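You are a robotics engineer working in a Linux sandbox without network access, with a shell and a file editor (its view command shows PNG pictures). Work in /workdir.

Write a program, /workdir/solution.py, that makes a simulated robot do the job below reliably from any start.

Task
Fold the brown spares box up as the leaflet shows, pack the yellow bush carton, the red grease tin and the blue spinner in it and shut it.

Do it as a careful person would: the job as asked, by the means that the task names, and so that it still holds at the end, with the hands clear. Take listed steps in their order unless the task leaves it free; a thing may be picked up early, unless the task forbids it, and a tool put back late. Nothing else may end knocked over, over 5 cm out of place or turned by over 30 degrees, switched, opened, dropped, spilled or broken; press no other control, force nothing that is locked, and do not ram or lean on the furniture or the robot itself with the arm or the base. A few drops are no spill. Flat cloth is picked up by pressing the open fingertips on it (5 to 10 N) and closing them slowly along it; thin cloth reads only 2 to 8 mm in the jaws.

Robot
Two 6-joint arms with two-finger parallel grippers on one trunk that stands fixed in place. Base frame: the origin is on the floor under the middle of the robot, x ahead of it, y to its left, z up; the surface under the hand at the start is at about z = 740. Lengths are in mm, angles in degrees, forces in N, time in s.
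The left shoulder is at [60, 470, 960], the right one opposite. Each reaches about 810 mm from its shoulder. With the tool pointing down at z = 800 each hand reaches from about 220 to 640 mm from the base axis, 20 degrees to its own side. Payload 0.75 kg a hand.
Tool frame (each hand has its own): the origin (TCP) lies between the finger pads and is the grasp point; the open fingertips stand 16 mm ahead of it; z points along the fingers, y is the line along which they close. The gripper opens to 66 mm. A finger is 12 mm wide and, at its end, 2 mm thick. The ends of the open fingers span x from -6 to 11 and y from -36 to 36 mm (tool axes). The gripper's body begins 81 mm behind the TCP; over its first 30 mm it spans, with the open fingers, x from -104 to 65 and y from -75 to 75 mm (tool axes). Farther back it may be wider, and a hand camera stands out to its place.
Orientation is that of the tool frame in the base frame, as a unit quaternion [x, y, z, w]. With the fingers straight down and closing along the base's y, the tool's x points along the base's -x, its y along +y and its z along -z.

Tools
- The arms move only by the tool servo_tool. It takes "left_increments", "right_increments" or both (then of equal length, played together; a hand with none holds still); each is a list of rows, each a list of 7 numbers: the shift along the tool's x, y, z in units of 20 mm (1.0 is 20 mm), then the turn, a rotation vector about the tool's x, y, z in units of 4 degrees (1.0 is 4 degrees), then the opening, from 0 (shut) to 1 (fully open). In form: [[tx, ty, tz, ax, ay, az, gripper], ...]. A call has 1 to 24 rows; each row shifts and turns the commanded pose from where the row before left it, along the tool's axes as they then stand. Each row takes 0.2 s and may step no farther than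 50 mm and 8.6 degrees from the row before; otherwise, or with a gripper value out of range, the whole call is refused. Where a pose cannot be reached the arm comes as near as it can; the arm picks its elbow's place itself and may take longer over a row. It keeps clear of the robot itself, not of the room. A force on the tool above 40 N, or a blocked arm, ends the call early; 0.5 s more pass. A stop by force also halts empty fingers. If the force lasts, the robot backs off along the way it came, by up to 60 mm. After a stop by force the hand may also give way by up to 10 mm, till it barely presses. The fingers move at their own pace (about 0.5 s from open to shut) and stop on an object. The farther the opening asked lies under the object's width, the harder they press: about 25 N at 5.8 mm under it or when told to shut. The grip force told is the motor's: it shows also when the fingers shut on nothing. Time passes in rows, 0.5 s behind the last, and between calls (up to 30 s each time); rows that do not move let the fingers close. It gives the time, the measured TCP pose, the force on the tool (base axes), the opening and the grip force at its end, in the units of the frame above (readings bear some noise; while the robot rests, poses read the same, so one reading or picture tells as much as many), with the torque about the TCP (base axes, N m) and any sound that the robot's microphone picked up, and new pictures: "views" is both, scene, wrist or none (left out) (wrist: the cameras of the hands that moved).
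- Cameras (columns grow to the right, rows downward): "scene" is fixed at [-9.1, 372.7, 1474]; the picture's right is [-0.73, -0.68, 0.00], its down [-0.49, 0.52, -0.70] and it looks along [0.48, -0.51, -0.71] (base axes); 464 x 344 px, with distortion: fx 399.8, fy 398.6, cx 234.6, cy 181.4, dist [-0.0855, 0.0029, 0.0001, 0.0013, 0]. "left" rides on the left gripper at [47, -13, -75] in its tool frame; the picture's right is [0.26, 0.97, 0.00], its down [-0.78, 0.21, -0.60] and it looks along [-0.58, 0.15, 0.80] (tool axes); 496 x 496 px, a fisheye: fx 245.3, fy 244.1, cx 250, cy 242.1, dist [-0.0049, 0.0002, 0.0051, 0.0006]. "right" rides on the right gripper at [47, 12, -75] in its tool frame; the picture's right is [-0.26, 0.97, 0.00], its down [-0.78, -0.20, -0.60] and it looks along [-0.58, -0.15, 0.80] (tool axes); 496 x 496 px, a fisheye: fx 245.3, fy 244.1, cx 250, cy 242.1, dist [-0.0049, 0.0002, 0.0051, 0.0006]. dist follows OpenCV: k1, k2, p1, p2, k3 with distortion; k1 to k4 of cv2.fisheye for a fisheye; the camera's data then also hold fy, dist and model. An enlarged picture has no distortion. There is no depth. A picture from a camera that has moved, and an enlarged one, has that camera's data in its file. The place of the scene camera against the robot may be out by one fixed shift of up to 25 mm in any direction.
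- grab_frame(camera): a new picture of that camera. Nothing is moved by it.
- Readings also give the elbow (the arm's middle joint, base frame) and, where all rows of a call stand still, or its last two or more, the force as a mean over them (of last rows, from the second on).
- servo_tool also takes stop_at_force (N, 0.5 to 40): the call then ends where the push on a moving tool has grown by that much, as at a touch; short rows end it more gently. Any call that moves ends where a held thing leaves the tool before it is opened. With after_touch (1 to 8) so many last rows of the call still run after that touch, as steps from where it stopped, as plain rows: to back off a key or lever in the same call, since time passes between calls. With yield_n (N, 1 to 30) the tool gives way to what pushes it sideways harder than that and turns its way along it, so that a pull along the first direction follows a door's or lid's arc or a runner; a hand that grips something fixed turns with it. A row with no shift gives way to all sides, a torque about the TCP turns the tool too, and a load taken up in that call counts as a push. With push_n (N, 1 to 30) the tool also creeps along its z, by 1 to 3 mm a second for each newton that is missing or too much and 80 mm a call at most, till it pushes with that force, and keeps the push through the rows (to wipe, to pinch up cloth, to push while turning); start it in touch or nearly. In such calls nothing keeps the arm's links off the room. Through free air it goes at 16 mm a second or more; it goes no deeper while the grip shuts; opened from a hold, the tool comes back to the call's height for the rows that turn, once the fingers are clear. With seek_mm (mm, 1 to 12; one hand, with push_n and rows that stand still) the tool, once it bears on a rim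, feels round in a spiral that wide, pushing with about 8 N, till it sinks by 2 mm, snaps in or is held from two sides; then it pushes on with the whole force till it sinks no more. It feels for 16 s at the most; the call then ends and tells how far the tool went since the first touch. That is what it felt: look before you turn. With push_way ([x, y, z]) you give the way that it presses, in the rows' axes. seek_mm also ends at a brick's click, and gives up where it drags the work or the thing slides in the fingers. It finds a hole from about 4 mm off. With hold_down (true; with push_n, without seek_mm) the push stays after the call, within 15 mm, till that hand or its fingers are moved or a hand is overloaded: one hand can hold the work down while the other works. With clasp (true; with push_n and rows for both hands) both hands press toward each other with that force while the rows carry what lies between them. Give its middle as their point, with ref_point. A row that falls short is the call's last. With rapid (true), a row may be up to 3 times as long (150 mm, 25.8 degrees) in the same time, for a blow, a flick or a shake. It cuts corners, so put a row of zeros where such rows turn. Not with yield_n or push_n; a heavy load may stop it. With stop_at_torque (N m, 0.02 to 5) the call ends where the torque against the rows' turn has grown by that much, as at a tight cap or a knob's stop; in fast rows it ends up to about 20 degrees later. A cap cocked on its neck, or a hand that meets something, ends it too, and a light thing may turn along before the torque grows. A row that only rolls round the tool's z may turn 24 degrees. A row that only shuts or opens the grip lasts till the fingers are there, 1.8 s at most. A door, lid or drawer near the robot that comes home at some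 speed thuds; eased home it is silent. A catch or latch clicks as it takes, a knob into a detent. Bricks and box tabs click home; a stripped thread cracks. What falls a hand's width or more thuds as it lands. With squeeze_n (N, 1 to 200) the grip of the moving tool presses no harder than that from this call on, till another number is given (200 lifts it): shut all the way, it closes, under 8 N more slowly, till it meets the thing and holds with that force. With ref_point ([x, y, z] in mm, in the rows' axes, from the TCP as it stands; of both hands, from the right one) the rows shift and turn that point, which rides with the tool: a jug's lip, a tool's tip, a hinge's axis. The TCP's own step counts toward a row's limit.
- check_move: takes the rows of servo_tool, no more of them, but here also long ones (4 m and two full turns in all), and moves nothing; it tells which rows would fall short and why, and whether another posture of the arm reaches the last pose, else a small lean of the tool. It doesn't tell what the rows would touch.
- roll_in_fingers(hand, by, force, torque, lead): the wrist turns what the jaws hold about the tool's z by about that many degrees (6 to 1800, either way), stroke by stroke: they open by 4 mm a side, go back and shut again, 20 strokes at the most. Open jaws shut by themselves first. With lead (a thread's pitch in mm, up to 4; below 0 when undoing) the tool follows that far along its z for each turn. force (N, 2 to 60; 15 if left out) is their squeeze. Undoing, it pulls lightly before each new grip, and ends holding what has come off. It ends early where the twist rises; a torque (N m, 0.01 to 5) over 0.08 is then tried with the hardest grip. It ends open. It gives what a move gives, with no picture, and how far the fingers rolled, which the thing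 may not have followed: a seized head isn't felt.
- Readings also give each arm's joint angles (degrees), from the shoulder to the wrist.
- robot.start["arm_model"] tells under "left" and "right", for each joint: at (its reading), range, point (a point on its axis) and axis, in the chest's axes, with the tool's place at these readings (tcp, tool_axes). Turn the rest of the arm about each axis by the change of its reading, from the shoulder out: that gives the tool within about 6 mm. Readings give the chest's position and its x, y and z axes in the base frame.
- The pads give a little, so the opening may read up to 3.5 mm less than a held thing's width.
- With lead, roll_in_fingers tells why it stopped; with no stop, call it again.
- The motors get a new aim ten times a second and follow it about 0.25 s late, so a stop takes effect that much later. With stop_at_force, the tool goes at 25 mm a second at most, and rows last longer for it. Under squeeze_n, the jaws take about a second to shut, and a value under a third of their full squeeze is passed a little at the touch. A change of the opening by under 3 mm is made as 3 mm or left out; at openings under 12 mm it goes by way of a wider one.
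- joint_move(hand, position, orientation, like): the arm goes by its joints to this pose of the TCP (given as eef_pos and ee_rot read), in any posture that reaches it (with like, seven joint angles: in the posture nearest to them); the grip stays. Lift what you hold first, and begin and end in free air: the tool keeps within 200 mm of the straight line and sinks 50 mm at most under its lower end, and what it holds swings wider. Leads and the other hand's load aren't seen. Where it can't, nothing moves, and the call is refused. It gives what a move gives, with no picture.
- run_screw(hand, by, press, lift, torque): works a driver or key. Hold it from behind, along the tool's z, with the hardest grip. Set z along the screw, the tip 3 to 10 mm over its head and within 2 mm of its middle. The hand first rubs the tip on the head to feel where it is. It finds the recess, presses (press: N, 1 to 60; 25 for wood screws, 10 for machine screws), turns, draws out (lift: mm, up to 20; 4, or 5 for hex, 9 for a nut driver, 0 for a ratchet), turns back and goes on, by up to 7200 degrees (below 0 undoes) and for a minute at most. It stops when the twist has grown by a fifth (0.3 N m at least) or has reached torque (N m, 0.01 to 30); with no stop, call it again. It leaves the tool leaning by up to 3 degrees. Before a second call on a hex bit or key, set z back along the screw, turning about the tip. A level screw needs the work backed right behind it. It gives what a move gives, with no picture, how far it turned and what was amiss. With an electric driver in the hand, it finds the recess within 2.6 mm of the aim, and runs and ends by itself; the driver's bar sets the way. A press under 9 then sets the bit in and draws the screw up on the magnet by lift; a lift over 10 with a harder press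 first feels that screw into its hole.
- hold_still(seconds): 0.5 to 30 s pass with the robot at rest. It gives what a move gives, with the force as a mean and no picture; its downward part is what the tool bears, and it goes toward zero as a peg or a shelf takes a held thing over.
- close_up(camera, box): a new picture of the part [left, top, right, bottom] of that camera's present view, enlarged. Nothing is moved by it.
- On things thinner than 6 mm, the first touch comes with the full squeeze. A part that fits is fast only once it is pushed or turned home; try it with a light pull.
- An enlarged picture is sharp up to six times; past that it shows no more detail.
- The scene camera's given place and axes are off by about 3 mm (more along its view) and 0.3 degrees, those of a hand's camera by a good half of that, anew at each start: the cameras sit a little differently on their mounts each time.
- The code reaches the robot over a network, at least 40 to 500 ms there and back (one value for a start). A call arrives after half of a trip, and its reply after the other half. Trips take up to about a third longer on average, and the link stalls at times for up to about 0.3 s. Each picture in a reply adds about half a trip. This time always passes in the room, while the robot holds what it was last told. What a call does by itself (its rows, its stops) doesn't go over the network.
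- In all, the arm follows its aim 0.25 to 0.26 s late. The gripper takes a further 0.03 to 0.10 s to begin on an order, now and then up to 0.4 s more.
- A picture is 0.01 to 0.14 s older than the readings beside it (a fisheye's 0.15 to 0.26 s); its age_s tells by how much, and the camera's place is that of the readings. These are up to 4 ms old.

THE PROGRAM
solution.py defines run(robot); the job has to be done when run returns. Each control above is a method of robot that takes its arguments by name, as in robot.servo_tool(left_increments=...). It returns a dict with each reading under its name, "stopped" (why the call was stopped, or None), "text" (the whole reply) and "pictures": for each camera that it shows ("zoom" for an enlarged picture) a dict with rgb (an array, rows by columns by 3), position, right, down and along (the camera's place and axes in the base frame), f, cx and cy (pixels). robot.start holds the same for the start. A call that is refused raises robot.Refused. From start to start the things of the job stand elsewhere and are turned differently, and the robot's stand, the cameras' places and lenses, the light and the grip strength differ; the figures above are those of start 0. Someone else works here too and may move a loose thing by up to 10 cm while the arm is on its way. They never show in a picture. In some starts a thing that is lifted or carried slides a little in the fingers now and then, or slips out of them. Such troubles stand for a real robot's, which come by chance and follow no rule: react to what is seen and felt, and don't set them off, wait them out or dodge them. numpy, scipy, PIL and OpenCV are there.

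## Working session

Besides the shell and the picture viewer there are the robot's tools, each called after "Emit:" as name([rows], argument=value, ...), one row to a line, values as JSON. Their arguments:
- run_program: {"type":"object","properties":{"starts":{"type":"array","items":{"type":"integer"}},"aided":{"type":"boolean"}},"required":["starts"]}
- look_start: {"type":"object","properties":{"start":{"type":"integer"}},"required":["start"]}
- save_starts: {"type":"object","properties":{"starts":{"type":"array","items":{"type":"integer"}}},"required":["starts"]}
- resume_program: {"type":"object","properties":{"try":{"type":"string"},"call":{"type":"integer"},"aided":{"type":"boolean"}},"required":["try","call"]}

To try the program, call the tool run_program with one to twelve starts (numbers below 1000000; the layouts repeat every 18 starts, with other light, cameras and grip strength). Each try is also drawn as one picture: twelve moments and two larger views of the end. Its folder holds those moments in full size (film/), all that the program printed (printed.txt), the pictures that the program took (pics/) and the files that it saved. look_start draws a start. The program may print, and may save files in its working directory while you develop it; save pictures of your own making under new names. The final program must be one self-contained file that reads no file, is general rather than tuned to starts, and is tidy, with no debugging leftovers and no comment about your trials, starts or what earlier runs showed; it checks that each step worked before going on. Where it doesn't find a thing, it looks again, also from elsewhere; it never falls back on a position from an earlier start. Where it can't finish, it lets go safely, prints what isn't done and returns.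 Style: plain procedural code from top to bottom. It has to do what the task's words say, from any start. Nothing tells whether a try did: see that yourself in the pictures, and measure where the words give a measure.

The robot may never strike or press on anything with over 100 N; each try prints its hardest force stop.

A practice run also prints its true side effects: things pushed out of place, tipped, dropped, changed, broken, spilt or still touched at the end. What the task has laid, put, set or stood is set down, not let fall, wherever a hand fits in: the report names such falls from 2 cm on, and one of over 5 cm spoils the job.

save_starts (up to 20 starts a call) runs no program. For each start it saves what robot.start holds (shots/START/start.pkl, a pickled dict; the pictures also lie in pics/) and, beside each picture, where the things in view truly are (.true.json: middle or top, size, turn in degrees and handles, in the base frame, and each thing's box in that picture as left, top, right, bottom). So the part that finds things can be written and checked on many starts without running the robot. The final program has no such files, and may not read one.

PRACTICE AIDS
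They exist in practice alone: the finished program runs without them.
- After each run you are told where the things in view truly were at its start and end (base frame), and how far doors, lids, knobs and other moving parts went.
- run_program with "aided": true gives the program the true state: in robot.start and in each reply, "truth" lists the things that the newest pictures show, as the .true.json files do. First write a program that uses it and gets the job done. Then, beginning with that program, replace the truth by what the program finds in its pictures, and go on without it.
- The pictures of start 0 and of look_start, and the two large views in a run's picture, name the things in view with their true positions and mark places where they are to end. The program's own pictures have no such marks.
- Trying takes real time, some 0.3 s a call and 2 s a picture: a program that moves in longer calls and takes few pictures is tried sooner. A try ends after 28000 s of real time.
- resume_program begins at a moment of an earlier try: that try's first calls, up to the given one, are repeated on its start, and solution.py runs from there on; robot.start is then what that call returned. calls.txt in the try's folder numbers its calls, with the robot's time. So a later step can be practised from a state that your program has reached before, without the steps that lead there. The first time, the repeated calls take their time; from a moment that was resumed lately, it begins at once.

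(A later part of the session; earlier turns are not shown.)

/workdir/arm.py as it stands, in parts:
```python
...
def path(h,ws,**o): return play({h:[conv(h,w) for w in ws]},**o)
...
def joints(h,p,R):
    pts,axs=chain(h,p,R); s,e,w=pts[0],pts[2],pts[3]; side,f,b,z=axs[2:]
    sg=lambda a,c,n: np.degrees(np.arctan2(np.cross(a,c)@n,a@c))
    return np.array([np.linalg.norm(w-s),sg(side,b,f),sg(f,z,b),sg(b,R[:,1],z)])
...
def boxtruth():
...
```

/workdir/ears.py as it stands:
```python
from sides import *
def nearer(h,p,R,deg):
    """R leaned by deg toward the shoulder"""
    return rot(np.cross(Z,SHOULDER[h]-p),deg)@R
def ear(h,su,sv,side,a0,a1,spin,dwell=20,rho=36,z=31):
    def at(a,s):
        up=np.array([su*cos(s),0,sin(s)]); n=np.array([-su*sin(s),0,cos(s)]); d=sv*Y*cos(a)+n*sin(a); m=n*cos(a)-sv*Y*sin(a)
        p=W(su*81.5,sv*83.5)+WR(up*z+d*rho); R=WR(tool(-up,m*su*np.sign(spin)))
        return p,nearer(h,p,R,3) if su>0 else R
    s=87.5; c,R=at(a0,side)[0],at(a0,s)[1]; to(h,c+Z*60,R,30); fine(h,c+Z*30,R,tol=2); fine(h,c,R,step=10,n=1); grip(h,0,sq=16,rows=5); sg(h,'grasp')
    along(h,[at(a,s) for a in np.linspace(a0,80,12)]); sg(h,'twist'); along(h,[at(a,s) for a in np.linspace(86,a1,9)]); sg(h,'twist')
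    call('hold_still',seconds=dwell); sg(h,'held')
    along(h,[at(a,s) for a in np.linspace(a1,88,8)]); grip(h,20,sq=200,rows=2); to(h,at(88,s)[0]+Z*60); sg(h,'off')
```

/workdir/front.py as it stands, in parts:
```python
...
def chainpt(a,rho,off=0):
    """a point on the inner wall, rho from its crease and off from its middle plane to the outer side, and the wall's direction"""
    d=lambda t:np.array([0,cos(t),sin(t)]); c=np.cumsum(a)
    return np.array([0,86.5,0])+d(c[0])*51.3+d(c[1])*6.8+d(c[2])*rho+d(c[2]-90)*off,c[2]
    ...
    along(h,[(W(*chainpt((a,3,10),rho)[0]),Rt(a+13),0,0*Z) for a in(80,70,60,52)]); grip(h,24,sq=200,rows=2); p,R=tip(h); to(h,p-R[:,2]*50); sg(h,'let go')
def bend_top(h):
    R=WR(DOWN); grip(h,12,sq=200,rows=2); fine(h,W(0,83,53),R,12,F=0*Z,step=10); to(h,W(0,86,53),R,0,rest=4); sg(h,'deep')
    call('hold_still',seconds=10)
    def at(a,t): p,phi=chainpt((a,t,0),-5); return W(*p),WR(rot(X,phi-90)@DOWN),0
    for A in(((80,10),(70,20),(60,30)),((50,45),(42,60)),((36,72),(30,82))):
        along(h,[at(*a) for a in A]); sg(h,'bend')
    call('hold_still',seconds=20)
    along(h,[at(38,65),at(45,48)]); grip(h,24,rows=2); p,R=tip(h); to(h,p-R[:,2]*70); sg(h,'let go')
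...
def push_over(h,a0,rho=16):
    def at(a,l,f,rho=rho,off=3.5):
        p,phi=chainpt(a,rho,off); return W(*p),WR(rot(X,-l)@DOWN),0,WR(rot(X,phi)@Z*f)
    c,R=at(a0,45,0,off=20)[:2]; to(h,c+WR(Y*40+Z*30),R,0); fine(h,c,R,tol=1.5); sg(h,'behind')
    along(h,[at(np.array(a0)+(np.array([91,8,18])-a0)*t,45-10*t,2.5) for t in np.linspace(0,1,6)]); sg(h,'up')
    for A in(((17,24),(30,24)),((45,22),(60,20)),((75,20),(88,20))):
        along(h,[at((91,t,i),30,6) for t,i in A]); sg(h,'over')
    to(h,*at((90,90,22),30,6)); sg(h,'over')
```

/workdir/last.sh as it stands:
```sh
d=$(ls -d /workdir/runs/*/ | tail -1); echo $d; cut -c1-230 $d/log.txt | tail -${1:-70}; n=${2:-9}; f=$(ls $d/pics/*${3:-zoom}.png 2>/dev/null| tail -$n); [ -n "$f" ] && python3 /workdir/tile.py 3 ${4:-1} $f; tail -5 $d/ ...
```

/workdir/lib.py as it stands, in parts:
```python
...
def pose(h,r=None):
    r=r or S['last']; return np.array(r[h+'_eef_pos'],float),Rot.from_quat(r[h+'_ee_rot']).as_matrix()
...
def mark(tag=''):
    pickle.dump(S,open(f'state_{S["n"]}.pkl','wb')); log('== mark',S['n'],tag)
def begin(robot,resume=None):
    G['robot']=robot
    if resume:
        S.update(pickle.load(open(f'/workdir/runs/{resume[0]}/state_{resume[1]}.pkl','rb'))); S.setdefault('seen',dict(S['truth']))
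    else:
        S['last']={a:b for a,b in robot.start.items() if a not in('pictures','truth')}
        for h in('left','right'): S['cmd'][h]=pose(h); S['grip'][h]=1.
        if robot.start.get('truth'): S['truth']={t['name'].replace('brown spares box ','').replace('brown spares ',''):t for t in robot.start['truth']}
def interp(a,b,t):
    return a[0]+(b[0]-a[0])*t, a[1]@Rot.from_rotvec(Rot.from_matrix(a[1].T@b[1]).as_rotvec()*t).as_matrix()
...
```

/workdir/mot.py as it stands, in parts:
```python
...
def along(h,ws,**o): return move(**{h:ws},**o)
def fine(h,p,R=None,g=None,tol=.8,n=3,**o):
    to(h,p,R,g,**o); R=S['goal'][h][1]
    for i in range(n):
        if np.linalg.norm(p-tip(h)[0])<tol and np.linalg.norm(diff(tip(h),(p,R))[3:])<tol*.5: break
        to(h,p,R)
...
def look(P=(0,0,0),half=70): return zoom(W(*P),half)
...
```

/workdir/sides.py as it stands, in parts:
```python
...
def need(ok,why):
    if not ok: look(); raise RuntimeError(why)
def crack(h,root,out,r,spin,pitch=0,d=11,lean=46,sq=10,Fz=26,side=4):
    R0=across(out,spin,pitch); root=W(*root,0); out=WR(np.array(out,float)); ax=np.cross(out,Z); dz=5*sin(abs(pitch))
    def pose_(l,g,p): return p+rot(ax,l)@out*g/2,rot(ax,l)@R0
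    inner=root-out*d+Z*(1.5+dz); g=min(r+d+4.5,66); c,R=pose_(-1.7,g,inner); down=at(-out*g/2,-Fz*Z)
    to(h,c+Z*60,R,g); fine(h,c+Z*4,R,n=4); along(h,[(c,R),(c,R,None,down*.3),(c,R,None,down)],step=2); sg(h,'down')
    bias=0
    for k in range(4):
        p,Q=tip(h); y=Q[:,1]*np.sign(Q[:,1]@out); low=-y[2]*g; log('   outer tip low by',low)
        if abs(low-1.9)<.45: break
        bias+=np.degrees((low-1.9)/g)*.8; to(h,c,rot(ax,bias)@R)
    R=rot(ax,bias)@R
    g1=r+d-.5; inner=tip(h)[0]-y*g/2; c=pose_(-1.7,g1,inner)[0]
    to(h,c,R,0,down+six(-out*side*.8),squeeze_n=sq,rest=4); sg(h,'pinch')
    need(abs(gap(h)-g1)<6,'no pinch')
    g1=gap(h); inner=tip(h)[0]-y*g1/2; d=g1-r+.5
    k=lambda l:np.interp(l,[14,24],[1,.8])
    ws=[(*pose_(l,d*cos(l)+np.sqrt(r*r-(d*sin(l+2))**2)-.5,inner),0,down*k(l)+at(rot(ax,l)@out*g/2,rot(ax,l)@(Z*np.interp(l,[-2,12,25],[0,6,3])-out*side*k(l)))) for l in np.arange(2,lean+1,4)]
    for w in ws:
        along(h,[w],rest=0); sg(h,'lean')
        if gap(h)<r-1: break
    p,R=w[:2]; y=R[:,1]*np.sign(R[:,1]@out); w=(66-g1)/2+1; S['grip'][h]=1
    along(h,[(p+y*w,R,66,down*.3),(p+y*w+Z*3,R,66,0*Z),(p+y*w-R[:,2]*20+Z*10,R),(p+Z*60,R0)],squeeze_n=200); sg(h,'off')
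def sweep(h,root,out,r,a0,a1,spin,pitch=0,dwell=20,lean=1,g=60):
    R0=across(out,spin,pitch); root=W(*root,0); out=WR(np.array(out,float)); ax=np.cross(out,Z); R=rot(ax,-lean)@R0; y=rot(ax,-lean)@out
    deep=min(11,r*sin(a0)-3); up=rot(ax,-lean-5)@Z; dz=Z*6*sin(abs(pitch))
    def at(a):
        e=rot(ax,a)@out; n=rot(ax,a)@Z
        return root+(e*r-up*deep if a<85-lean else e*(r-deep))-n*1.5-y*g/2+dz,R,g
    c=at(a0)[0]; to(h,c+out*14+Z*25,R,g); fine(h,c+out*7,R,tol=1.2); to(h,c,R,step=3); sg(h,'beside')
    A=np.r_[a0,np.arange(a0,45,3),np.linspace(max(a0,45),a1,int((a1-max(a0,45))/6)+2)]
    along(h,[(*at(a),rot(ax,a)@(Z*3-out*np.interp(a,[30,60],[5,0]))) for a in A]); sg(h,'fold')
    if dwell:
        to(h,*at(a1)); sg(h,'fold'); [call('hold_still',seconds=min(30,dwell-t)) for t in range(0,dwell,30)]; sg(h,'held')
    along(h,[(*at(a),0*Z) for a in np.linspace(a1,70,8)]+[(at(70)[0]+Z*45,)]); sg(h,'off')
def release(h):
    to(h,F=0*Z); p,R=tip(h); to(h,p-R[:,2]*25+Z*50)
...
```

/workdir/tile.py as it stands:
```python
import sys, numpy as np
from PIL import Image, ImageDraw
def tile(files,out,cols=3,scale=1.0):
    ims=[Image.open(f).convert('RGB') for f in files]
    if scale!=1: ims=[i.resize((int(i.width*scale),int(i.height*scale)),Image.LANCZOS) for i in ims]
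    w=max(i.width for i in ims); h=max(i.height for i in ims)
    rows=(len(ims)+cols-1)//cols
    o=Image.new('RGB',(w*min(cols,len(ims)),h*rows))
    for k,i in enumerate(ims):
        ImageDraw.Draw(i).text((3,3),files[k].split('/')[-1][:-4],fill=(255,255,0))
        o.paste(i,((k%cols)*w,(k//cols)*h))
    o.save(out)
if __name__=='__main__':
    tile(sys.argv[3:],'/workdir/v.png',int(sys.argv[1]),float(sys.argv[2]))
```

Emit:
resume_program(try="059_start11", call=178, aided=true)

```text
start 11: the program ran to its end; ended at 461 s after 28 calls; force stops 0; side effects: spares box is still touched; picture: runs/061_start11/film.png
truly, at the start (base frame, mm): brown spares box middle [402.0, -103.0, 749.0], turned -180.0 degrees; yellow bush carton middle [435.0, 186.0, 758.0], turned -17.0 degrees; brown spares box inside top [402.0, -105.0, 751.0], turned -180.0 degrees; red grease tin middle [329.0, 254.0, 755.0], turned -84.0 degrees; blue spinner middle [360.0, 171.0, 758.0], turned -111.0 degrees; brown spares box right side middle [295.0, -103.0, 749.0], turned to -0.0 degrees (shut 90.0, open 0.0); black work board middle [402.0, -150.0, 744.0], turned -90.0 degrees; brown spares box right front ear middle [295.0, 9.0, 749.0], turned to -0.0 degrees (shut 90.0, open 0.0); brown spares box front wall middle [402.0, 9.0, 749.0], turned to -0.0 degrees (shut 90.0, open 0.0); brown spares box right back ear middle [295.0, -215.0, 749.0], turned to 0.0 degrees (shut 90.0, open 0.0); brown spares box back wall middle [402.0, -216.0, 749.0], turned to -0.0 degrees (shut 90.0, open 0.0); brown spares box wall top middle [402.0, 38.0, 749.0], turned to 0.0 degrees (shut 90.0, open 0.0); brown spares box left side middle [509.0, -103.0, 749.0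], turned to -0.0 degrees (shut 90.0, open 0.0); brown spares box inner wall middle [402.0, 66.0, 749.0], turned to 0.0 degrees (shut 90.0, open 0.0); brown spares box left front ear middle [509.0, 9.0, 749.0], turned to -0.0 degrees (shut 90.0, open 0.0); purple plug middle [493.0, 341.0, 746.0], turned 90.0 degrees
truly, at the end (base frame, mm): brown spares box middle [386.0, -7.0, 749.0], turned 177.0 degrees; yellow bush carton middle [296.0, 446.0, 750.0], turned -90.0 degrees; brown spares box inside top [386.0, -9.0, 751.0], turned 177.0 degrees; brown spares box front wall middle [393.0, 105.0, 749.0], turned to 0.0 degrees (shut 90.0, open 0.0); brown spares box right side middle [306.0, -3.0, 775.0], turned to 92.7 degrees (shut 90.0, open 0.0); brown spares box right front ear middle [296.0, 106.0, 776.0], turned to -33.8 degrees (shut 90.0, open 0.0); brown spares box wall top middle [395.0, 133.0, 749.0], turned to -0.0 degrees (shut 90.0, open 0.0); brown spares box left side middle [492.0, -14.0, 756.0], turned to 15.4 degrees (shut 90.0, open 0.0); brown spares box inner wall middle [396.0, 162.0, 749.0], turned to -0.0 degrees (shut 90.0, open 0.0); brown spares box left back ear middle [486.0, -125.0, 756.0], turned to 0.1 degrees (shut 90.0, open 0.0); brown spares box back wall middle [380.0, -120.0, 749.0], turned to 0.0 degrees (shut 90.0, open 0.0); brown spares box left front ear middle [499.0, 99.0, 756.0], turned to 0.0 degrees (shut 90.0, open 0.0); black work board middle [402.0, -149.0, 744.0], turned -90.0 degrees; brown spares box right back ear middle [284.0, -109.0, 776.0], turned to -33.8 degrees (shut 90.0, open 0.0); brown spares box left lid wing middle [470.0, -235.0, 749.0], turned to 0.0 degrees (shut 90.0, open 0.0); brown spares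 box lid middle [373.0, -226.0, 749.0], turned to 0.0 degrees (shut 90.0, open 0.0)
truly, parts that move: brown spares box right side turns from 90 (shut) to 0 (open) degrees: -0 at the start, -0 to 92.9 on the way, 92.7 at the end; brown spares box right front ear turns from 90 (shut) to 0 (open) degrees: -0 at the start, -33.9 to -0 on the way, -33.8 at the end; brown spares box front wall turns from 90 (shut) to 0 (open) degrees: -0 at the start, -0 to -0 on the way, 0 at the end; brown spares box right back ear turns from 90 (shut) to 0 (open) degrees: 0 at the start, -33.8 to 0 on the way, -33.8 at the end; brown spares box back wall turns from 90 (shut) to 0 (open) degrees: -0 at the start, -0 to -0 on the way, 0 at the end; brown spares box wall top turns from 90 (shut) to 0 (open) degrees: 0 at the start, 0 to 0 on the way, -0 at the end; brown spares box left side turns from 90 (shut) to 0 (open) degrees: -0 at the start, -0 to 37.2 on the way, 15.4 at the end; brown spares box inner wall turns from 90 (shut) to 0 (open) degrees: 0 at the start, 0 to 0 on the way, -0 at the end
```

```bash
cd /workdir && ./last.sh 70 | sed 's/eN[BF]=-34//g'
```

```text
/workdir/runs/061_start11/
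186 down r [101.7 -56.    2.6] err [-1.8 -1.   0.2] [-0.  -0.1 -0.1] F [14. 11. 21.] g 65.5 0.1 | box[-0.  0.  0.] y0 t0   sN=93
   outer tip low by 1.8876659155450735
187 pinch r [ 99.2 -55.8   2.7] err [-0.2  0.1  0.1] [-0.1  0.  -0.1] F [18. 12. 19.] g 61.4 9.1 | box[-0.  0.  0.] y0 t0   sN=93
188 lean r [ 98.9 -56.1   4.3] err [-0.2 -0.3 -0.4] [-0.1  0.5 -0.2] F [22. 14. 16.] g 61.2 9.1 | box[-1.  0.  0.] y0 t0 sF=4   sN=93
189 lean r [ 98.3 -56.2   6.6] err [-0.7 -0.5 -0.2] [-0.2  0.6 -0.4] F [22. 16. 14.] g 61.0 8.1 | box[-1.  0.  0.] y0 t0 sF=9   sN=93
190 lean r [ 97.1 -56.8   8.5] err [-1.5 -1.1 -0.4] [-0.2  1.  -0.5] F [21. 13. 14.] g 60.8 10.3 | box[-1.  0.  0.] y0 t0 sF=14   sN=93
191 lean r [ 96.3 -57.2  10.2] err [-1.8 -1.5 -0.8] [-0.3  1.6 -0.4] F [21. 14. 15.] g 60.3 9.4 | box[-1.  0.  0.] y0 t0 sF=18   sN=93
192 lean r [ 95.2 -57.4  12.5] err [-2.1 -1.7 -0.5] [-0.6  1.2  0. ] F [19. 12. 14.] g 59.6 10.0 | box[-2. -1.  0.] y0 t0 sF=23   sN=93
193 lean r [ 94.1 -58.   14.3] err [-2.4 -2.2 -0.6] [-1.   1.5  0.2] F [19. 12. 14.] g 58.9 8.6 | box[-2. -1.  0.] y0 t0 sF=27   sN=93
194 lean r [ 92.7 -58.4  16.2] err [-2.7 -2.7 -0.5] [-1.3  1.   0.2] F [17. 13. 15.] g 58.0 8.5 | box[-2. -1.  0.] y0 t0 sF=33   sN=93
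195 lean r [ 91.5 -58.7  18. ] err [-2.8 -2.9 -0.5] [-2.   0.7  0. ] F [ 9.  7. 14.] g 56.8 8.1 | box[-2. -1.  0.] y0 t0 sF=37   sN=93
196 lean r [ 72.1 -57.    3.7] err [-20.9  -1.3 -16.5] [-4.1  1.1  1.7] F [-4.  0. 11.] g 0.0 20.8 | box[-2. -1.  0.] y0 t0 sF=15   sN=93
197 off r [ 93.  -56.3  81. ] err [-0.  -0.5  0.9] [-0.1 -0.2 -0.3] F [-14. -10.   0.] g 66.0 0.1 | box[-2. -1.  0.] y0 t0 sF=15   sN=93
== mark 197 
202 beside r [100.2 -54.8   6.2] err [0.2 0.2 1.9] [ 0.2 -0.1  0.2] F [17. 12. -7.] g 60.0 0.0 | box[ 0. -0.  0.] y0 t0 sF=15   sN=93
204 fold r [ 20.8 -51.9  36.1] err [-11.5   3.1  -2.9] [-0.8  1.2  0.9] F [12. 11. -5.] g 60.0 0.1 | box[-6. -2.  0.] y-3 t0 sF=15   sN=93
205 off r [ 69.7 -55.3  87.7] err [ 0.4 -0.3  2.5] [ 0.2 -0.2 -0.2] F [ 1.  2. -6.] g 60.0 0.1 | box[-6. -2.  0.] y-3 t0 sF=15   sN=93
== mark 205 
EXC RuntimeError('flat') ['run:7', 'need:3']
```

```bash
cd /workdir && python3 - <<'E'
s=open('sides.py').read()
s=s.replace("d=11,lean=46,sq=10","d=11,lean=34,sq=10")
s=s.replace("def sweep(h,root,out,r,a0,a1,spin,pitch=0,dwell=20,lean=1,g=60):","def sweep(h,root,out,r,a0,a1,spin,pitch=0,dwell=20,lean=1,g=60,P=5):").replace("[30,60],[5,0]","[30,60],[P,0]")
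open('sides.py','w').write(s)
E
cat > solution.py <<'E'
import sys; sys.path.insert(0,'/workdir')
from front import *
@guarded
def run(robot):
    begin(robot,('061_start11',197)); boxtruth(); a=('right',(81.5,-55),X,50.8)
    to('left',F=-28*Z,rest=2); sg('left','hold'); log(joints('right',*pose('right')))
    sweep(*a,now('sF'),120,90,pitch=26,dwell=0,lean=8); boxtruth(); mark(); need(now('sF')>50,'flat')
    for a1,d in((140,10),(140,30),(140,120),(149,20)): sweep(*a,now('sF'),a1,90,pitch=22,dwell=d); boxtruth(); mark()
E
```

```text
(no output)
```

Emit:
resume_program(try="061_start11", call=197, aided=true)

```text
start 11: the program ran to its end; ended at 707 s after 44 calls; force stops 0; side effects: spares box is still touched; picture: runs/062_start11/film.png
truly, at the start (base frame, mm): brown spares box middle [402.0, -103.0, 749.0], turned -180.0 degrees; yellow bush carton middle [435.0, 186.0, 758.0], turned -17.0 degrees; brown spares box inside top [402.0, -105.0, 751.0], turned -180.0 degrees; red grease tin middle [329.0, 254.0, 755.0], turned -84.0 degrees; blue spinner middle [360.0, 171.0, 758.0], turned -111.0 degrees; brown spares box right side middle [295.0, -103.0, 749.0], turned to -0.0 degrees (shut 90.0, open 0.0); black work board middle [402.0, -150.0, 744.0], turned -90.0 degrees; brown spares box right front ear middle [295.0, 9.0, 749.0], turned to -0.0 degrees (shut 90.0, open 0.0); brown spares box front wall middle [402.0, 9.0, 749.0], turned to -0.0 degrees (shut 90.0, open 0.0); brown spares box right back ear middle [295.0, -215.0, 749.0], turned to 0.0 degrees (shut 90.0, open 0.0); brown spares box back wall middle [402.0, -216.0, 749.0], turned to -0.0 degrees (shut 90.0, open 0.0); brown spares box wall top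 middle [402.0, 38.0, 749.0], turned to 0.0 degrees (shut 90.0, open 0.0); brown spares box left side middle [509.0, -103.0, 749.0], turned to -0.0 degrees (shut 90.0, open 0.0); brown spares box inner wall middle [402.0, 66.0, 749.0], turned to 0.0 degrees (shut 90.0, open 0.0); brown spares box left front ear middle [509.0, 9.0, 749.0], turned to -0.0 degrees (shut 90.0, open 0.0); purple plug middle [493.0, 341.0, 746.0], turned 90.0 degrees
truly, at the end (base frame, mm): brown spares box middle [390.0, -4.0, 749.0], turned 179.0 degrees; yellow bush carton middle [296.0, 446.0, 750.0], turned -90.0 degrees; brown spares box inside top [390.0, -5.0, 751.0], turned 179.0 degrees; brown spares box front wall middle [391.0, 109.0, 749.0], turned to 0.0 degrees (shut 90.0, open 0.0); brown spares box right side middle [309.0, -2.0, 775.0], turned to 92.8 degrees (shut 90.0, open 0.0); brown spares box right front ear middle [295.0, 105.0, 776.0], turned to -33.8 degrees (shut 90.0, open 0.0); brown spares box wall top middle [392.0, 137.0, 749.0], turned to -0.0 degrees (shut 90.0, open 0.0); brown spares box left back ear middle [473.0, -117.0, 775.0], turned to -0.9 degrees (shut 90.0, open 0.0); brown spares box left side middle [474.0, -5.0, 775.0], turned to 82.6 degrees (shut 90.0, open 0.0); brown spares box inner wall middle [392.0, 166.0, 749.0], turned to -0.0 degrees (shut 90.0, open 0.0); brown spares box left front ear middle [477.0, 107.0, 775.0], turned to -0.9 degrees (shut 90.0, open 0.0); brown spares box back wall middle [388.0, -116.0, 749.0], turned to 0.0 degrees (shut 90.0, open 0.0); black work board middle [401.0, -149.0, 744.0], turned -90.0 degrees; brown spares box right back ear middle [292.0, -109.0, 776.0], turned to -33.8 degrees (shut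 90.0, open 0.0); brown spares box left lid wing middle [483.0, -228.0, 749.0], turned to 0.0 degrees (shut 90.0, open 0.0); brown spares box lid middle [386.0, -223.0, 749.0], turned to -0.0 degrees (shut 90.0, open 0.0)
truly, parts that move: brown spares box right side turns from 90 (shut) to 0 (open) degrees: -0 at the start, -0 to 92.9 on the way, 92.8 at the end; brown spares box right front ear turns from 90 (shut) to 0 (open) degrees: -0 at the start, -33.9 to -0 on the way, -33.8 at the end; brown spares box front wall turns from 90 (shut) to 0 (open) degrees: -0 at the start, -0 to -0 on the way, 0 at the end; brown spares box right back ear turns from 90 (shut) to 0 (open) degrees: 0 at the start, -33.8 to 0 on the way, -33.8 at the end; brown spares box back wall turns from 90 (shut) to 0 (open) degrees: -0 at the start, -0 to -0 on the way, 0 at the end; brown spares box wall top turns from 90 (shut) to 0 (open) degrees: 0 at the start, 0 to 0 on the way, -0 at the end; brown spares box left side turns from 90 (shut) to 0 (open) degrees: -0 at the start, -0 to 138.6 on the way, 82.6 at the end; brown spares box inner wall turns from 90 (shut) to 0 (open) degrees: 0 at the start, 0 to 0 on the way, -0 at the end
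```

```bash
cd /workdir && ./last.sh 70 | sed 's/eN[BF]=-34//g'
```

```text
/workdir/runs/062_start11/
198 hold l [-34.4  50.2   2.4] err [0.  0.2 0.1] [-0.   0.   0.1] F [ 2. -3. 24.] g 0.0 18.7 | box[ 0. -0.  0.] y0 t0 sF=15   sN=93
[546.5  21.1  59.  -61.7]
202 beside r [ 99.6 -55.3  10.2] err [ 0.4 -0.3  1.6] [-0.4 -0.2 -0.1] F [19. 13. -7.] g 60.0 0.1 | box[ 0. -0.  0.] y0 t0 sF=15   sN=93
204 fold r [ 31.6 -56.   46. ] err [-1.  -1.   2.9] [0.1 0.1 0.3] F [15. 10. -4.] g 60.5 1.6 | box[-1. -0.  0.] y-1 t0 sF=117   sN=93
205 off r [ 69.7 -56.   92.6] err [ 1.4 -1.   3.2] [-0.  -0.1 -0.3] F [-0.  0. -7.] g 60.0 0.0 | box[-1. -0.  0.] y-1 t0 sF=60   sN=93
== mark 205 
210 beside r [ 76.7 -56.7  36. ] err [-0.2 -1.7  0.8] [-0.1  0.3 -0.2] F [15. 12. -5.] g 60.0 0.0 | box[ 0. -0.  0.] y-1 t0 sF=60   sN=93
211 fold r [ 21.4 -57.2  33.7] err [-0.6 -2.2  4.2] [0.  0.  0.4] F [14.  9. -4.] g 60.6 1.8 | box[ 0. -0.  0.] y-1 t0 sF=134   sN=93
212 fold r [ 22.6 -56.1  32.3] err [ 0.6 -1.1  2.8] [ 0.  -0.3  0.2] F [-5. -6.  8.] g 60.1 0.5 | box[ 0. -0.  0.] y-1 t0 sF=135   sN=93
213 held r [ 22.4 -55.7  31.6] err [ 0.4 -0.7  2.1] [ 0.  -0.3  0.2] F [-2. -5.  7.] g 60.1 0.5 | box[ 0. -0.  0.] y-1 t0 eFB=-2 eFF=-2 sF=135   sN=93
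214 off r [ 69.1 -57.4  87.3] err [-0.  -2.4  3.3] [-0.1 -0.3 -0.2] F [ 0.  1. -8.] g 60.0 0.0 | box[ 0. -0.  0.] y-1 t0 eFB=-1 eFF=-1 sF=80   sN=93
== mark 214 
220 beside r [ 60.1 -54.9  44.1] err [-0.4  0.1  2.4] [0.3 0.1 0. ] F [14. 11. -5.] g 60.0 0.5 | box[-1.  1.  0.] y-1 t0 eFB=-1 eFF=-1 sF=80   sN=93
221 fold r [ 20.7 -55.3  33.7] err [-1.2 -0.3  4.2] [ 0.2 -0.2  0.7] F [14. 10. -2.] g 60.6 1.7 | box[-1.  1.  0.] y-1 t0 eFB=-1 eFF=-1 sF=135   sN=93
222 fold r [ 22.2 -54.7  32.1] err [0.2 0.3 2.6] [ 0.  -0.3  0.5] F [-6. -7.  6.] g 60.0 0.3 | box[-1.  1.  0.] y-1 t0 eFB=-2 eFF=-2 sF=135   sN=93
223 held r [ 22.7 -54.3  31. ] err [0.7 0.7 1.5] [-0.  -0.2  0.3] F [-2. -4.  6.] g 60.1 0.4 | box[-1.  1.  0.] y-1 t0 eFB=-2 eFF=-2 sF=135   sN=93
224 off r [ 70.3 -55.9  86. ] err [ 1.1 -0.9  2. ] [ 0.  -0.1 -0.3] F [ 0.  0. -6.] g 60.0 0.1 | box[-1.  1.  0.] y-1 t0 eFB=-1 eFF=-1 sF=80   sN=93
== mark 224 
227 beside r [ 60.  -55.9  42.6] err [-0.4 -0.9  0.9] [ 0.2  0.1 -0.3] F [13. 11. -6.] g 60.0 0.5 | box[-0.  0.  0.] y-1 t0 eFB=-1 eFF=-1 sF=81   sN=93
228 fold r [ 21.7 -56.2  33.1] err [-0.3 -1.2  3.6] [ 0.1 -0.   0.6] F [14. 10. -3.] g 60.6 1.9 | box[-0.  0.  0.] y-1 t0 eFB=-1 eFF=-1 sF=135   sN=93
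229 fold r [ 21.8 -55.8  32.7] err [-0.1 -0.8  3.2] [-0.  -0.1  0.2] F [-6. -8.  7.] g 60.0 0.8 | box[-0.  0.  0.] y-1 t0 eFB=-2 eFF=-2 sF=135   sN=93
233 held r [ 22.8 -54.7  31.5] err [0.9 0.3 2. ] [-0.2 -0.1  0.2] F [ 1. -1.  5.] g 60.1 0.8 | box[-0.  0.  0.] y-1 t0 eFB=-2 eFF=-2 sF=136   sN=93
234 off r [ 71.  -57.1  90.8] err [ 1.8 -2.1  6.8] [ 0.2 -0.5 -0.4] F [ 8.  7. -5.] g 60.0 0.1 | box[-0.  0.  0.] y-1 t0 eFB=-1 eFF=-1 sF=81   sN=93
== mark 234 
237 beside r [ 60.9 -54.1  43.4] err [0.8 0.9 1.6] [ 0.1 -0.1  0.3] F [14. 12. -5.] g 60.0 0.1 | box[ 0. -0.  0.] y-1 t0 eFB=-1 eFF=-1 sF=81   sN=93
238 fold r [ 20.9 -56.1  30.8] err [ 2.7 -1.1  6.2] [ 0.4 -0.5  0.3] F [9. 6. 7.] g 60.5 1.5 | box[ 0. -0.  0.] y-1 t0 eFB=-6 eFF=-6 sF=138   sN=93
239 fold r [ 21.8 -55.4  29.3] err [ 3.6 -0.4  4.8] [ 0.4 -0.5  0.2] F [-5. -7.  8.] g 60.2 0.8 | box[ 0. -0.  0.] y-1 t0 eFB=-8 eFF=-8 sF=139   sN=93
240 held r [ 22.2 -55.   29.1] err [ 4.1 -0.   4.5] [ 0.4 -0.4  0.2] F [-2. -6.  9.] g 60.1 0.8 | box[ 0. -0.  0.] y-1 t0 eFB=-8 eFF=-8 sF=139   sN=93
241 off r [ 71.8 -55.8  86.6] err [ 2.6 -0.8  2.6] [ 0.1  0.  -0.1] F [ 2.  2. -7.] g 60.0 0.0 | box[ 0. -0.  0.] y-1 t0 sF=83   sN=93
== mark 241 
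```

```bash
cd /workdir && python3 - <<'E'
s=open('front.py').read()
a=s.index('def bend_top')
s=s[:a]+'''def push_over(h,a0,rho=13,u=30):
    def at(a,l,f,off=1.5):
        p,phi=chainpt(a,rho,off); return W(*(p+X*u+rot(X,-l)@Y*7.5)),WR(rot(X,-l)@rot(Z,90)@DOWN),24,WR(rot(X,phi)@Z*f)
    c,R=at(a0,42,0,off=18)[:2]; to(h,c+WR(Y*40+Z*30),R,24); fine(h,c,R,tol=1.5); sg(h,'behind')
    along(h,[at(np.array(a0)+(np.array([91,8,18])-a0)*t,42-8*t,2.5) for t in np.linspace(0,1,6)]); sg(h,'up')
    along(h,[at((91,t,i),l,f) for t,i,l,f in((17,24,33,6),(28,26,32,8),(40,27,30,8))]); sg(h,'over')
    along(h,[at((91,t,i),l,f) for t,i,l,f in((46,30,24,9),(52,33,18,10))]); sg(h,'over')
    R=WR(rot(X,-12)@rot(Z,90)@DOWN); to(h,W(u,77,56),R,24,WR(-Z*16-Y*2),rest=2); sg(h,'press')
def tuckin(h,tilt=48,u=-30):
    R=WR(rot(X,tilt)@DOWN)
    def at(i,rho=36,off=3.5,f=2): return W(*(chainpt((90,90,i),rho,off)[0]+X*u+Z*np.interp(i,[0,90],[4,2]))),R,0,WR(rot(X,180+i)@Z*f)
    to(h,W(u,0,60),R,0); to(h,W(u,5,80),R); to(h,W(u,42,75),R); sg(h,'above')
    for A in((0,15,30),(42,54),(62,70),(76,82),(86,90)):
        along(h,[at(i) for i in A]); sg(h,'down')
    for f in(22,28): to('left',F=WR(-Z*f-Y*2),rest=2); sg('left',f'press{f}')
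    for f in(6,12): to(h,F=WR(Y*f),rest=2); sg(h,f'push{f}')
'''
open('front.py','w').write(s)
E
cat > solution.py <<'E'
import sys; sys.path.insert(0,'/workdir')
from front import *
@guarded
def run(robot):
    begin(robot,('056_start11',258)); boxtruth(); to('right',F=-26*Z)
    push_over('left',(now('fw'),now('top'),now('in'))); look((0,60,30),40); mark()
    release('right'); tuckin('right'); look((0,60,30),40); mark()
E
```

```text
(no output)
```

Emit:
resume_program(try="056_start11", call=258, aided=true)

```text
start 11: the program ran to its end; ended at 672 s after 24 calls; force stops 0; side effects: spares box is still touched; spares box inner is still touched; picture: runs/063_start11/film.png
truly, at the start (base frame, mm): brown spares box middle [402.0, -103.0, 749.0], turned -180.0 degrees; yellow bush carton middle [435.0, 186.0, 758.0], turned -17.0 degrees; brown spares box inside top [402.0, -105.0, 751.0], turned -180.0 degrees; red grease tin middle [329.0, 254.0, 755.0], turned -84.0 degrees; blue spinner middle [360.0, 171.0, 758.0], turned -111.0 degrees; brown spares box right side middle [295.0, -103.0, 749.0], turned to -0.0 degrees (shut 90.0, open 0.0); black work board middle [402.0, -150.0, 744.0], turned -90.0 degrees; brown spares box right front ear middle [295.0, 9.0, 749.0], turned to -0.0 degrees (shut 90.0, open 0.0); brown spares box front wall middle [402.0, 9.0, 749.0], turned to -0.0 degrees (shut 90.0, open 0.0); brown spares box right back ear middle [295.0, -215.0, 749.0], turned to 0.0 degrees (shut 90.0, open 0.0); brown spares box back wall middle [402.0, -216.0, 749.0], turned to -0.0 degrees (shut 90.0, open 0.0); brown spares box wall top middle [402.0, 38.0, 749.0], turned to 0.0 degrees (shut 90.0, open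 0.0); brown spares box left side middle [509.0, -103.0, 749.0], turned to -0.0 degrees (shut 90.0, open 0.0); brown spares box inner wall middle [402.0, 66.0, 749.0], turned to 0.0 degrees (shut 90.0, open 0.0); brown spares box left front ear middle [509.0, 9.0, 749.0], turned to -0.0 degrees (shut 90.0, open 0.0); purple plug middle [493.0, 341.0, 746.0], turned 90.0 degrees
truly, at the end (base frame, mm): brown spares box middle [390.0, 39.0, 749.0], turned 176.0 degrees; yellow bush carton middle [296.0, 446.0, 750.0], turned -90.0 degrees; brown spares box inside top [390.0, 37.0, 751.0], turned 176.0 degrees; red grease tin middle [299.0, 371.0, 750.0], turned -81.0 degrees; blue spinner middle [298.0, 288.0, 750.0], turned -110.0 degrees; brown spares box inner wall middle [394.0, 104.0, 783.0], turned to 65.3 degrees (shut 90.0, open 0.0); brown spares box front wall middle [395.0, 126.0, 775.0], turned to 87.5 degrees (shut 90.0, open 0.0); brown spares box wall top middle [395.0, 124.0, 801.0], turned to 77.0 degrees (shut 90.0, open 0.0); brown spares box right side middle [308.0, 44.0, 775.0], turned to 88.1 degrees (shut 90.0, open 0.0); brown spares box right front ear middle [342.0, 125.0, 776.0], turned to 89.4 degrees (shut 90.0, open 0.0); brown spares box left front ear middle [448.0, 119.0, 776.0], turned to 89.4 degrees (shut 90.0, open 0.0); brown spares box left side middle [472.0, 34.0, 775.0], turned to 88.1 degrees (shut 90.0, open 0.0); brown spares box back wall middle [383.0, -73.0, 749.0], turned to -0.0 degrees (shut 90.0, open 0.0); brown spares box right back ear middle [295.0, -67.0, 775.0], turned to -12.0 degrees (shut 90.0, open 0.0); brown spares box left back ear middle [465.0, -78.0, 775.0], turned to -0.7 degrees (shut 90.0,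 open 0.0); black work board middle [403.0, -151.0, 744.0], turned -90.0 degrees
truly, parts that move: brown spares box right side turns from 90 (shut) to 0 (open) degrees: -0 at the start, -0 to 88.2 on the way, 88.1 at the end; brown spares box right front ear turns from 90 (shut) to 0 (open) degrees: -0 at the start, -0 to 109.8 on the way, 89.4 at the end; brown spares box front wall turns from 90 (shut) to 0 (open) degrees: -0 at the start, -0 to 92 on the way, 87.5 at the end; brown spares box right back ear turns from 90 (shut) to 0 (open) degrees: 0 at the start, -12 to 0 on the way, -12 at the end; brown spares box back wall turns from 90 (shut) to 0 (open) degrees: -0 at the start, -1.8 to -0 on the way, -0 at the end; brown spares box wall top turns from 90 (shut) to 0 (open) degrees: 0 at the start, 0 to 78.7 on the way, 77 at the end; brown spares box left side turns from 90 (shut) to 0 (open) degrees: -0 at the start, -0 to 88.2 on the way, 88.1 at the end; brown spares box inner wall turns from 90 (shut) to 0 (open) degrees: 0 at the start, 0 to 70.4 on the way, 65.3 at the end
```

```bash
cd /workdir && ./last.sh 60
```

```text
/workdir/runs/063_start11/
262 behind l [ 29.6 149.8  44.5] err [-0.4 -1.   0.4] [-0.2 -0.2 -0.1] F [ 1. -1.  5.] g 24.0 0.0 | box[-0. -1.  0.] y-4 t0 fw=50 in=14 eFF=85 sF=82 eNB=-12 eNF=85 sN=85
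263 up l [29.  86.1 67.4] err [-1.  -0.1  1.3] [ 0.1  0.1 -0.2] F [-8.  8.  3.] g 24.0 0.1 | box[-0. -1.  0.] y-4 t0 fw=90 in=19 eFF=91 sF=81 eNB=-12 eNF=90 sN=84 top=5
264 over l [29.3 76.1 62.5] err [-0.7 -0.1  3.6] [-0.2 -0.1  0.1] F [-8.  9. 11.] g 24.2 0.3 | box[-0. -1.  0.] y-4 t0 fw=92 in=34 eFF=102 sF=81 eNB=-12 eNF=110 sN=84 top=24
265 over l [29.5 74.1 60.4] err [-0.5 -0.3  4.9] [-0.4  0.2  0.6] F [-7.  6. 12.] g 24.1 0.4 | box[-0. -1.  0.] y-4 t0 fw=92 in=34 eFF=100 sF=81 eNB=-12 eNF=108 sN=84 top=36
266 press l [29.3 75.6 59.1] err [-0.7 -1.4  3.1] [-0.6  0.1  0.6] F [-3.  4. 13.] g 23.6 0.1 | box[-0. -1.  0.] y-4 t0 fw=89 in=33 eFF=95 sF=81 eNB=-12 eNF=92 sN=84 top=46
== mark 267 
272 above r [-30.4  43.9  76.4] err [-0.4  1.9  1.4] [-0.1  0.1  0. ] F [-6. -9.  4.] g 0.0 20.1 | box[-0. -1.  0.] y-4 t0 fw=89 in=29 eFF=95 sF=82 eNB=-12 eNF=93 sN=84 top=50
   !! hands 10 low 50 platform-x 295
273 down r [-29.5  48.   42.4] err [0.5 1.2 2.7] [-0.   0.1 -0.2] F [-5. -8.  8.] g 0.0 20.1 | box[-0. -1.  1.] y-4 t0 fw=86 in=44 eFF=89 sF=87 eNB=-12 eNF=89 sN=87 top=72
   !! hands 5 low 38 platform-x 295
274 down r [-29.7  56.7  28.3] err [0.3 1.  1.3] [-0.2  0.3 -0.3] F [-6. -9.  6.] g 0.0 20.3 | box[-0.  0.  3.] y-4 t2 bk=-2 fw=87 in=65 eFF=89 sF=88 eNB=-12 eNF=89 sN=88 top=74
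   !! hands 3 low 32 platform-x 294
275 down r [-30.   67.   25.4] err [-0.   2.9  4.3] [ 0.4 -0.   0. ] F [ -7. -10.   6.] g 0.0 20.3 | box[-1. 10.  0.] y-4 t0 fw=88 in=66 eFF=89 sF=88 eNB=-12 eNF=89 sN=88 top=77
   !! hands 4 low 29 platform-x 295
276 down r [-28.9  74.9  22.5] err [1.1 3.7 4.2] [ 0.2 -0.1  0.1] F [-7. -9.  7.] g 0.0 20.5 | box[-0. 15.  0.] y-4 t0 fw=88 in=70 eFF=89 sF=88 eNB=-12 eNF=89 sN=88 top=78
   !! hands 4 low 28 platform-x 295
277 down r [-29.3  80.4  22.1] err [0.7 4.2 4.8] [ 0.2 -0.2 -0.1] F [ -6. -10.   6.] g 0.0 21.0 | box[-1. 24.  0.] y-5 t0 fw=88 in=65 eFF=89 sF=88 eNB=-12 eNF=89 sN=88 top=79
   !! hands 4 low 122 platform-x 999
278 press22 l [ 5.1 79.6 26.3] err [-15.1   2.2 -18.1] [ 1.9  1.7 -1. ] F [ 1. -2.  4.] g 24.0 0.0 | box[-1. 34.  0.] y-4 t0 fw=87 in=62 eFF=89 sF=88 eNB=-12 eNF=89 sN=88 top=75
   !! hands 2 low 107 platform-x 999
279 press28 l [-6.1 87.1  4. ] err [-11.2   7.5 -22.3] [ 2.3  1.7 -0.4] F [-0.  1.  6.] g 24.1 0.3 | box[-4. 48.  0.] y-3 t0 fw=88 in=66 eFF=89 sF=88 eNB=-12 eNF=89 sN=88 top=78
   !! hands 2 low 30 platform-x 293
280 push6 r [-38.9  85.5  19.9] err [-5.2  3.7  0.7] [0.1 0.3 0.2] F [-5. -7.  4.] g 0.0 20.7 | box[-4. 48.  0.] y-3 t0 fw=88 in=66 eFF=89 sF=88 eNB=-12 eNF=89 sN=88 top=78
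   !! hands 1 low 30 platform-x 289
281 push12 r [-39.3  86.4  20.2] err [-0.4  0.9  0.3] [ 0.1  0.8 -0.7] F [ -6. -13.   4.] g 0.0 20.5 | box[-4. 50.  0.] y-3 t0 fw=88 in=66 eFF=89 sF=88 eNB=-12 eNF=89 sN=88 top=77
== mark 282 
```

```bash
cd /workdir && python3 - <<'E'
s=open('front.py').read()
s=s.replace("rho=13,u=30","rho=13,u=-30").replace("WR(rot(X,-l)@rot(Z,90)@DOWN),24","WR(rot(X,-l)@rot(Y,-20)@rot(Z,90)@DOWN),0").replace("Z*30),R,24); fine(h,c,R,tol=1.5)","Z*30),R,0); fine(h,c,R,tol=1.5)")
s=s.replace("R=WR(rot(X,-12)@rot(Z,90)@DOWN); to(h,W(u,77,56),R,24,WR(-Z*16-Y*2)","R=WR(rot(X,-10)@rot(Y,-20)@rot(Z,90)@DOWN); to(h,W(u,77,56),R,0,WR(-Z*20-Y*3)").replace("tilt=48,u=-30","tilt=46,u=30").replace("for f in(22,28): to('left',F=WR(-Z*f-Y*2)","for f in(26,32): to('left',F=WR(-Z*f-Y*2)")
open('front.py','w').write(s)
E
```

```text
(no output)
```

Emit:
resume_program(try="056_start11", call=258, aided=true)

```text
start 11: the program ran to its end; ended at 671 s after 23 calls; force stops 0; side effects: spares box is still touched; spares box inner is still touched; spares box right side is still touched; picture: runs/064_start11/film.png
truly, at the start (base frame, mm): brown spares box middle [402.0, -103.0, 749.0], turned -180.0 degrees; yellow bush carton middle [435.0, 186.0, 758.0], turned -17.0 degrees; brown spares box inside top [402.0, -105.0, 751.0], turned -180.0 degrees; red grease tin middle [329.0, 254.0, 755.0], turned -84.0 degrees; blue spinner middle [360.0, 171.0, 758.0], turned -111.0 degrees; brown spares box right side middle [295.0, -103.0, 749.0], turned to -0.0 degrees (shut 90.0, open 0.0); black work board middle [402.0, -150.0, 744.0], turned -90.0 degrees; brown spares box right front ear middle [295.0, 9.0, 749.0], turned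 to -0.0 degrees (shut 90.0, open 0.0); brown spares box front wall middle [402.0, 9.0, 749.0], turned to -0.0 degrees (shut 90.0, open 0.0); brown spares box right back ear middle [295.0, -215.0, 749.0], turned to 0.0 degrees (shut 90.0, open 0.0); brown spares box back wall middle [402.0, -216.0, 749.0], turned to -0.0 degrees (shut 90.0, open 0.0); brown spares box wall top middle [402.0, 38.0, 749.0], turned to 0.0 degrees (shut 90.0, open 0.0); brown spares box left side middle [509.0, -103.0, 749.0], turned to -0.0 degrees (shut 90.0, open 0.0); brown spares box inner wall middle [402.0, 66.0, 749.0], turned to 0.0 degrees (shut 90.0, open 0.0); brown spares box left front ear middle [509.0, 9.0, 749.0], turned to -0.0 degrees (shut 90.0, open 0.0); purple plug middle [493.0, 341.0, 746.0], turned 90.0 degrees
truly, at the end (base frame, mm): brown spares box middle [371.0, 71.0, 749.0], turned -178.0 degrees; yellow bush carton middle [296.0, 446.0, 750.0], turned -90.0 degrees; brown spares box inside top [371.0, 69.0, 751.0], turned -178.0 degrees; red grease tin middle [299.0, 371.0, 750.0], turned -81.0 degrees; brown spares box right side middle [289.0, 69.0, 775.0], turned to 88.7 degrees (shut 90.0, open 0.0); brown spares box right front ear middle [316.0, 153.0, 776.0], turned to 89.4 degrees (shut 90.0, open 0.0); brown spares box left side middle [453.0, 73.0, 775.0], turned to 88.8 degrees (shut 90.0, open 0.0); brown spares box inner wall middle [369.0, 134.0, 784.0], turned to 47.7 degrees (shut 90.0, open 0.0); brown spares box front wall middle [369.0, 159.0, 775.0], turned to 87.5 degrees (shut 90.0, open 0.0); brown spares box wall top middle [369.0, 156.0, 801.0], turned to 86.9 degrees (shut 90.0, open 0.0); brown spares box left front ear middle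 [422.0, 156.0, 776.0], turned to 89.4 degrees (shut 90.0, open 0.0); brown spares box back wall middle [374.0, -41.0, 749.0], turned to 0.0 degrees (shut 90.0, open 0.0); brown spares box left back ear middle [456.0, -39.0, 775.0], turned to -0.7 degrees (shut 90.0, open 0.0); brown spares box right back ear middle [286.0, -43.0, 775.0], turned to -12.0 degrees (shut 90.0, open 0.0); brown spares box lid middle [377.0, -148.0, 749.0], turned to -0.0 degrees (shut 90.0, open 0.0); black work board middle [402.0, -151.0, 744.0], turned -90.0 degrees
truly, parts that move: brown spares box right side turns from 90 (shut) to 0 (open) degrees: -0 at the start, -0 to 89.5 on the way, 88.7 at the end; brown spares box right front ear turns from 90 (shut) to 0 (open) degrees: -0 at the start, -0 to 120.5 on the way, 89.4 at the end; brown spares box front wall turns from 90 (shut) to 0 (open) degrees: -0 at the start, -0 to 92.6 on the way, 87.5 at the end; brown spares box right back ear turns from 90 (shut) to 0 (open) degrees: 0 at the start, -12 to 0 on the way, -12 at the end; brown spares box back wall turns from 90 (shut) to 0 (open) degrees: -0 at the start, -1.8 to 0.1 on the way, 0 at the end; brown spares box wall top turns from 90 (shut) to 0 (open) degrees: 0 at the start, 0 to 93.4 on the way, 86.9 at the end; brown spares box left side turns from 90 (shut) to 0 (open) degrees: -0 at the start, -0 to 89.5 on the way, 88.8 at the end; brown spares box inner wall turns from 90 (shut) to 0 (open) degrees: 0 at the start, 0 to 53.9 on the way, 47.7 at the end
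```

```bash
cd /workdir && ./last.sh 60
```

```text
/workdir/runs/064_start11/
261 behind l [-29.4 150.1  44.6] err [ 0.6 -0.8  0.6] [ 0.2  0.1 -0.1] F [-5.  5.  5.] g 0.0 20.4 | box[-0. -1.  0.] y-4 t0 fw=50 in=14 eFF=85 sF=82 eNB=-12 eNF=85 sN=85
262 up l [-31.7  85.1  66.9] err [-1.7 -1.1  0.8] [-0.   0.2 -0. ] F [-7.  9.  6.] g 0.0 20.5 | box[-0. -1.  0.] y-4 t0 fw=91 in=23 eFF=93 sF=81 eNB=-12 eNF=95 sN=84 top=8
263 over l [-31.4  77.   62.1] err [-1.4  0.8  3.2] [-0.1  0.5  0.3] F [-5. 10. 12.] g 0.0 20.0 | box[-0. -1.  0.] y-4 t0 fw=93 in=34 eFF=106 sF=81 eNB=-12 eNF=120 sN=84 top=23
264 over l [-30.6  75.6  60.6] err [-0.6  1.1  5.1] [-0.   0.3  0.5] F [-3.  5. 13.] g 0.0 20.2 | box[-0. -1.  0.] y-4 t0 fw=92 in=33 eFF=98 sF=81 eNB=-12 eNF=104 sN=84 top=38
265 press l [-30.4  79.4  58.9] err [-0.4  2.4  2.9] [-0.   0.   0.5] F [-0.  5. 17.] g 0.0 19.5 | box[-0. -1.  0.] y-4 t0 fw=86 in=35 eFF=91 sF=81 eNB=-12 eNF=89 sN=84 top=49
== mark 266 
271 above r [28.6 42.9 76.5] err [-1.4  0.9  1.5] [ 0.  -0.1 -0.1] F [-9. -9.  4.] g 0.0 20.9 | box[-0. -1.  0.] y-4 t0 fw=85 in=27 eFF=90 sF=83 eNB=-12 eNF=89 sN=84 top=59
272 down r [30.2 48.3 41.4] err [0.2 1.5 1.7] [-0.1  0.2 -0.1] F [ -7. -10.   8.] g 0.0 20.6 | box[-0. -1.  1.] y-4 t1 bk=-1 fw=85 in=53 eFF=89 sF=86 eNB=-12 eNF=89 sN=86 top=65
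273 down r [30.9 57.1 28.8] err [0.9 1.4 1.8] [-0.2  0.2 -0.2] F [ -9. -11.   7.] g 0.0 20.3 | box[2. 3. 3.] y-2 t2 bk=-2 fw=87 in=54 eFF=89 sF=89 eNB=-12 eNF=89 sN=89 top=82
274 down r [31.4 65.7 22.9] err [1.4 1.6 1.8] [-0.2  0.1 -0.4] F [ -9. -11.   6.] g 0.0 20.2 | box[6. 8. 2.] y1 t1 bk=-1 fw=88 in=49 eFF=90 sF=89 eNB=-12 eNF=90 sN=89 top=93
275 down r [29.4 75.8 22.4] err [-0.6  4.6  4.1] [ 0.1 -0.  -0.1] F [-7. -9.  6.] g 0.0 20.5 | box[ 3. 21.  0.] y1 t0 fw=88 in=46 eFF=90 sF=89 eNB=-12 eNF=90 sN=90 top=93
276 down r [29.7 80.1 21.1] err [-0.3  3.9  3.8] [ 0.3 -0.1 -0.2] F [ -9. -10.   6.] g 0.0 20.2 | box[ 4. 26.  0.] y1 t0 fw=88 in=48 eFF=90 sF=90 eNB=-12 eNF=90 sN=90 top=93
277 press26 l [-57.2  93.   22.4] err [-13.4  11.3 -18.7] [ 3.2  2.  -0.1] F [ 1. -1.  6.] g 0.0 20.0 | box[-1. 55.  1.] y-1 t0 fw=87 in=48 eFF=89 sF=89 eNB=-12 eNF=89 sN=89 top=86
   !! hands 15 low 94 platform-x 999
278 press32 l [-69.4 107.5   2.3] err [-12.2  14.5 -20.2] [3.  2.1 0.5] F [ 3. -2.  8.] g 0.0 20.4 | box[-25.  82.   0.] y2 t0 fw=88 in=48 eFF=89 sF=89 eNB=-12 eNF=89 sN=89 top=87
279 push6 r [17.8 89.7 22.2] err [-9.3  8.2  2.8] [0.3 0.  1.1] F [-8. -9.  5.] g 0.0 20.3 | box[-25.  82.   0.] y2 t0 fw=88 in=48 eFF=89 sF=89 eNB=-12 eNF=89 sN=89 top=87
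   !! hands 14 low 36 platform-x 347
280 push12 r [ -6.  102.9  22.6] err [-23.9  13.2   0.4] [0.2 0.4 1.8] F [-4. -5.  2.] g 0.0 19.7 | box[-25.  82.   0.] y2 t0 fw=88 in=48 eFF=89 sF=89 eNB=-12 eNF=89 sN=89 top=87
== mark 281 
```

```bash
cd /workdir && python3 - <<'E'
s=open('front.py').read()
s=s.replace("    for f in(26,32): to('left',F=WR(-Z*f-Y*2),rest=2); sg('left',f'press{f}')\n","    sg('left')\n").replace("WR(-Z*20-Y*3)","WR(-Z*32-Y*4)")
open('front.py','w').write(s)
E
cat > solution.py <<'E'
import sys; sys.path.insert(0,'/workdir')
from front import *
@guarded
def run(robot):
    begin(robot,('064_start11',266)); to('left',W(-30,79,56),F=WR(-Z*32-Y*4),rest=3); sg('left'); boxtruth(); mark()
    release('right'); tuckin('right'); look((0,60,30),40); mark()
E
```

```text
(no output)
```

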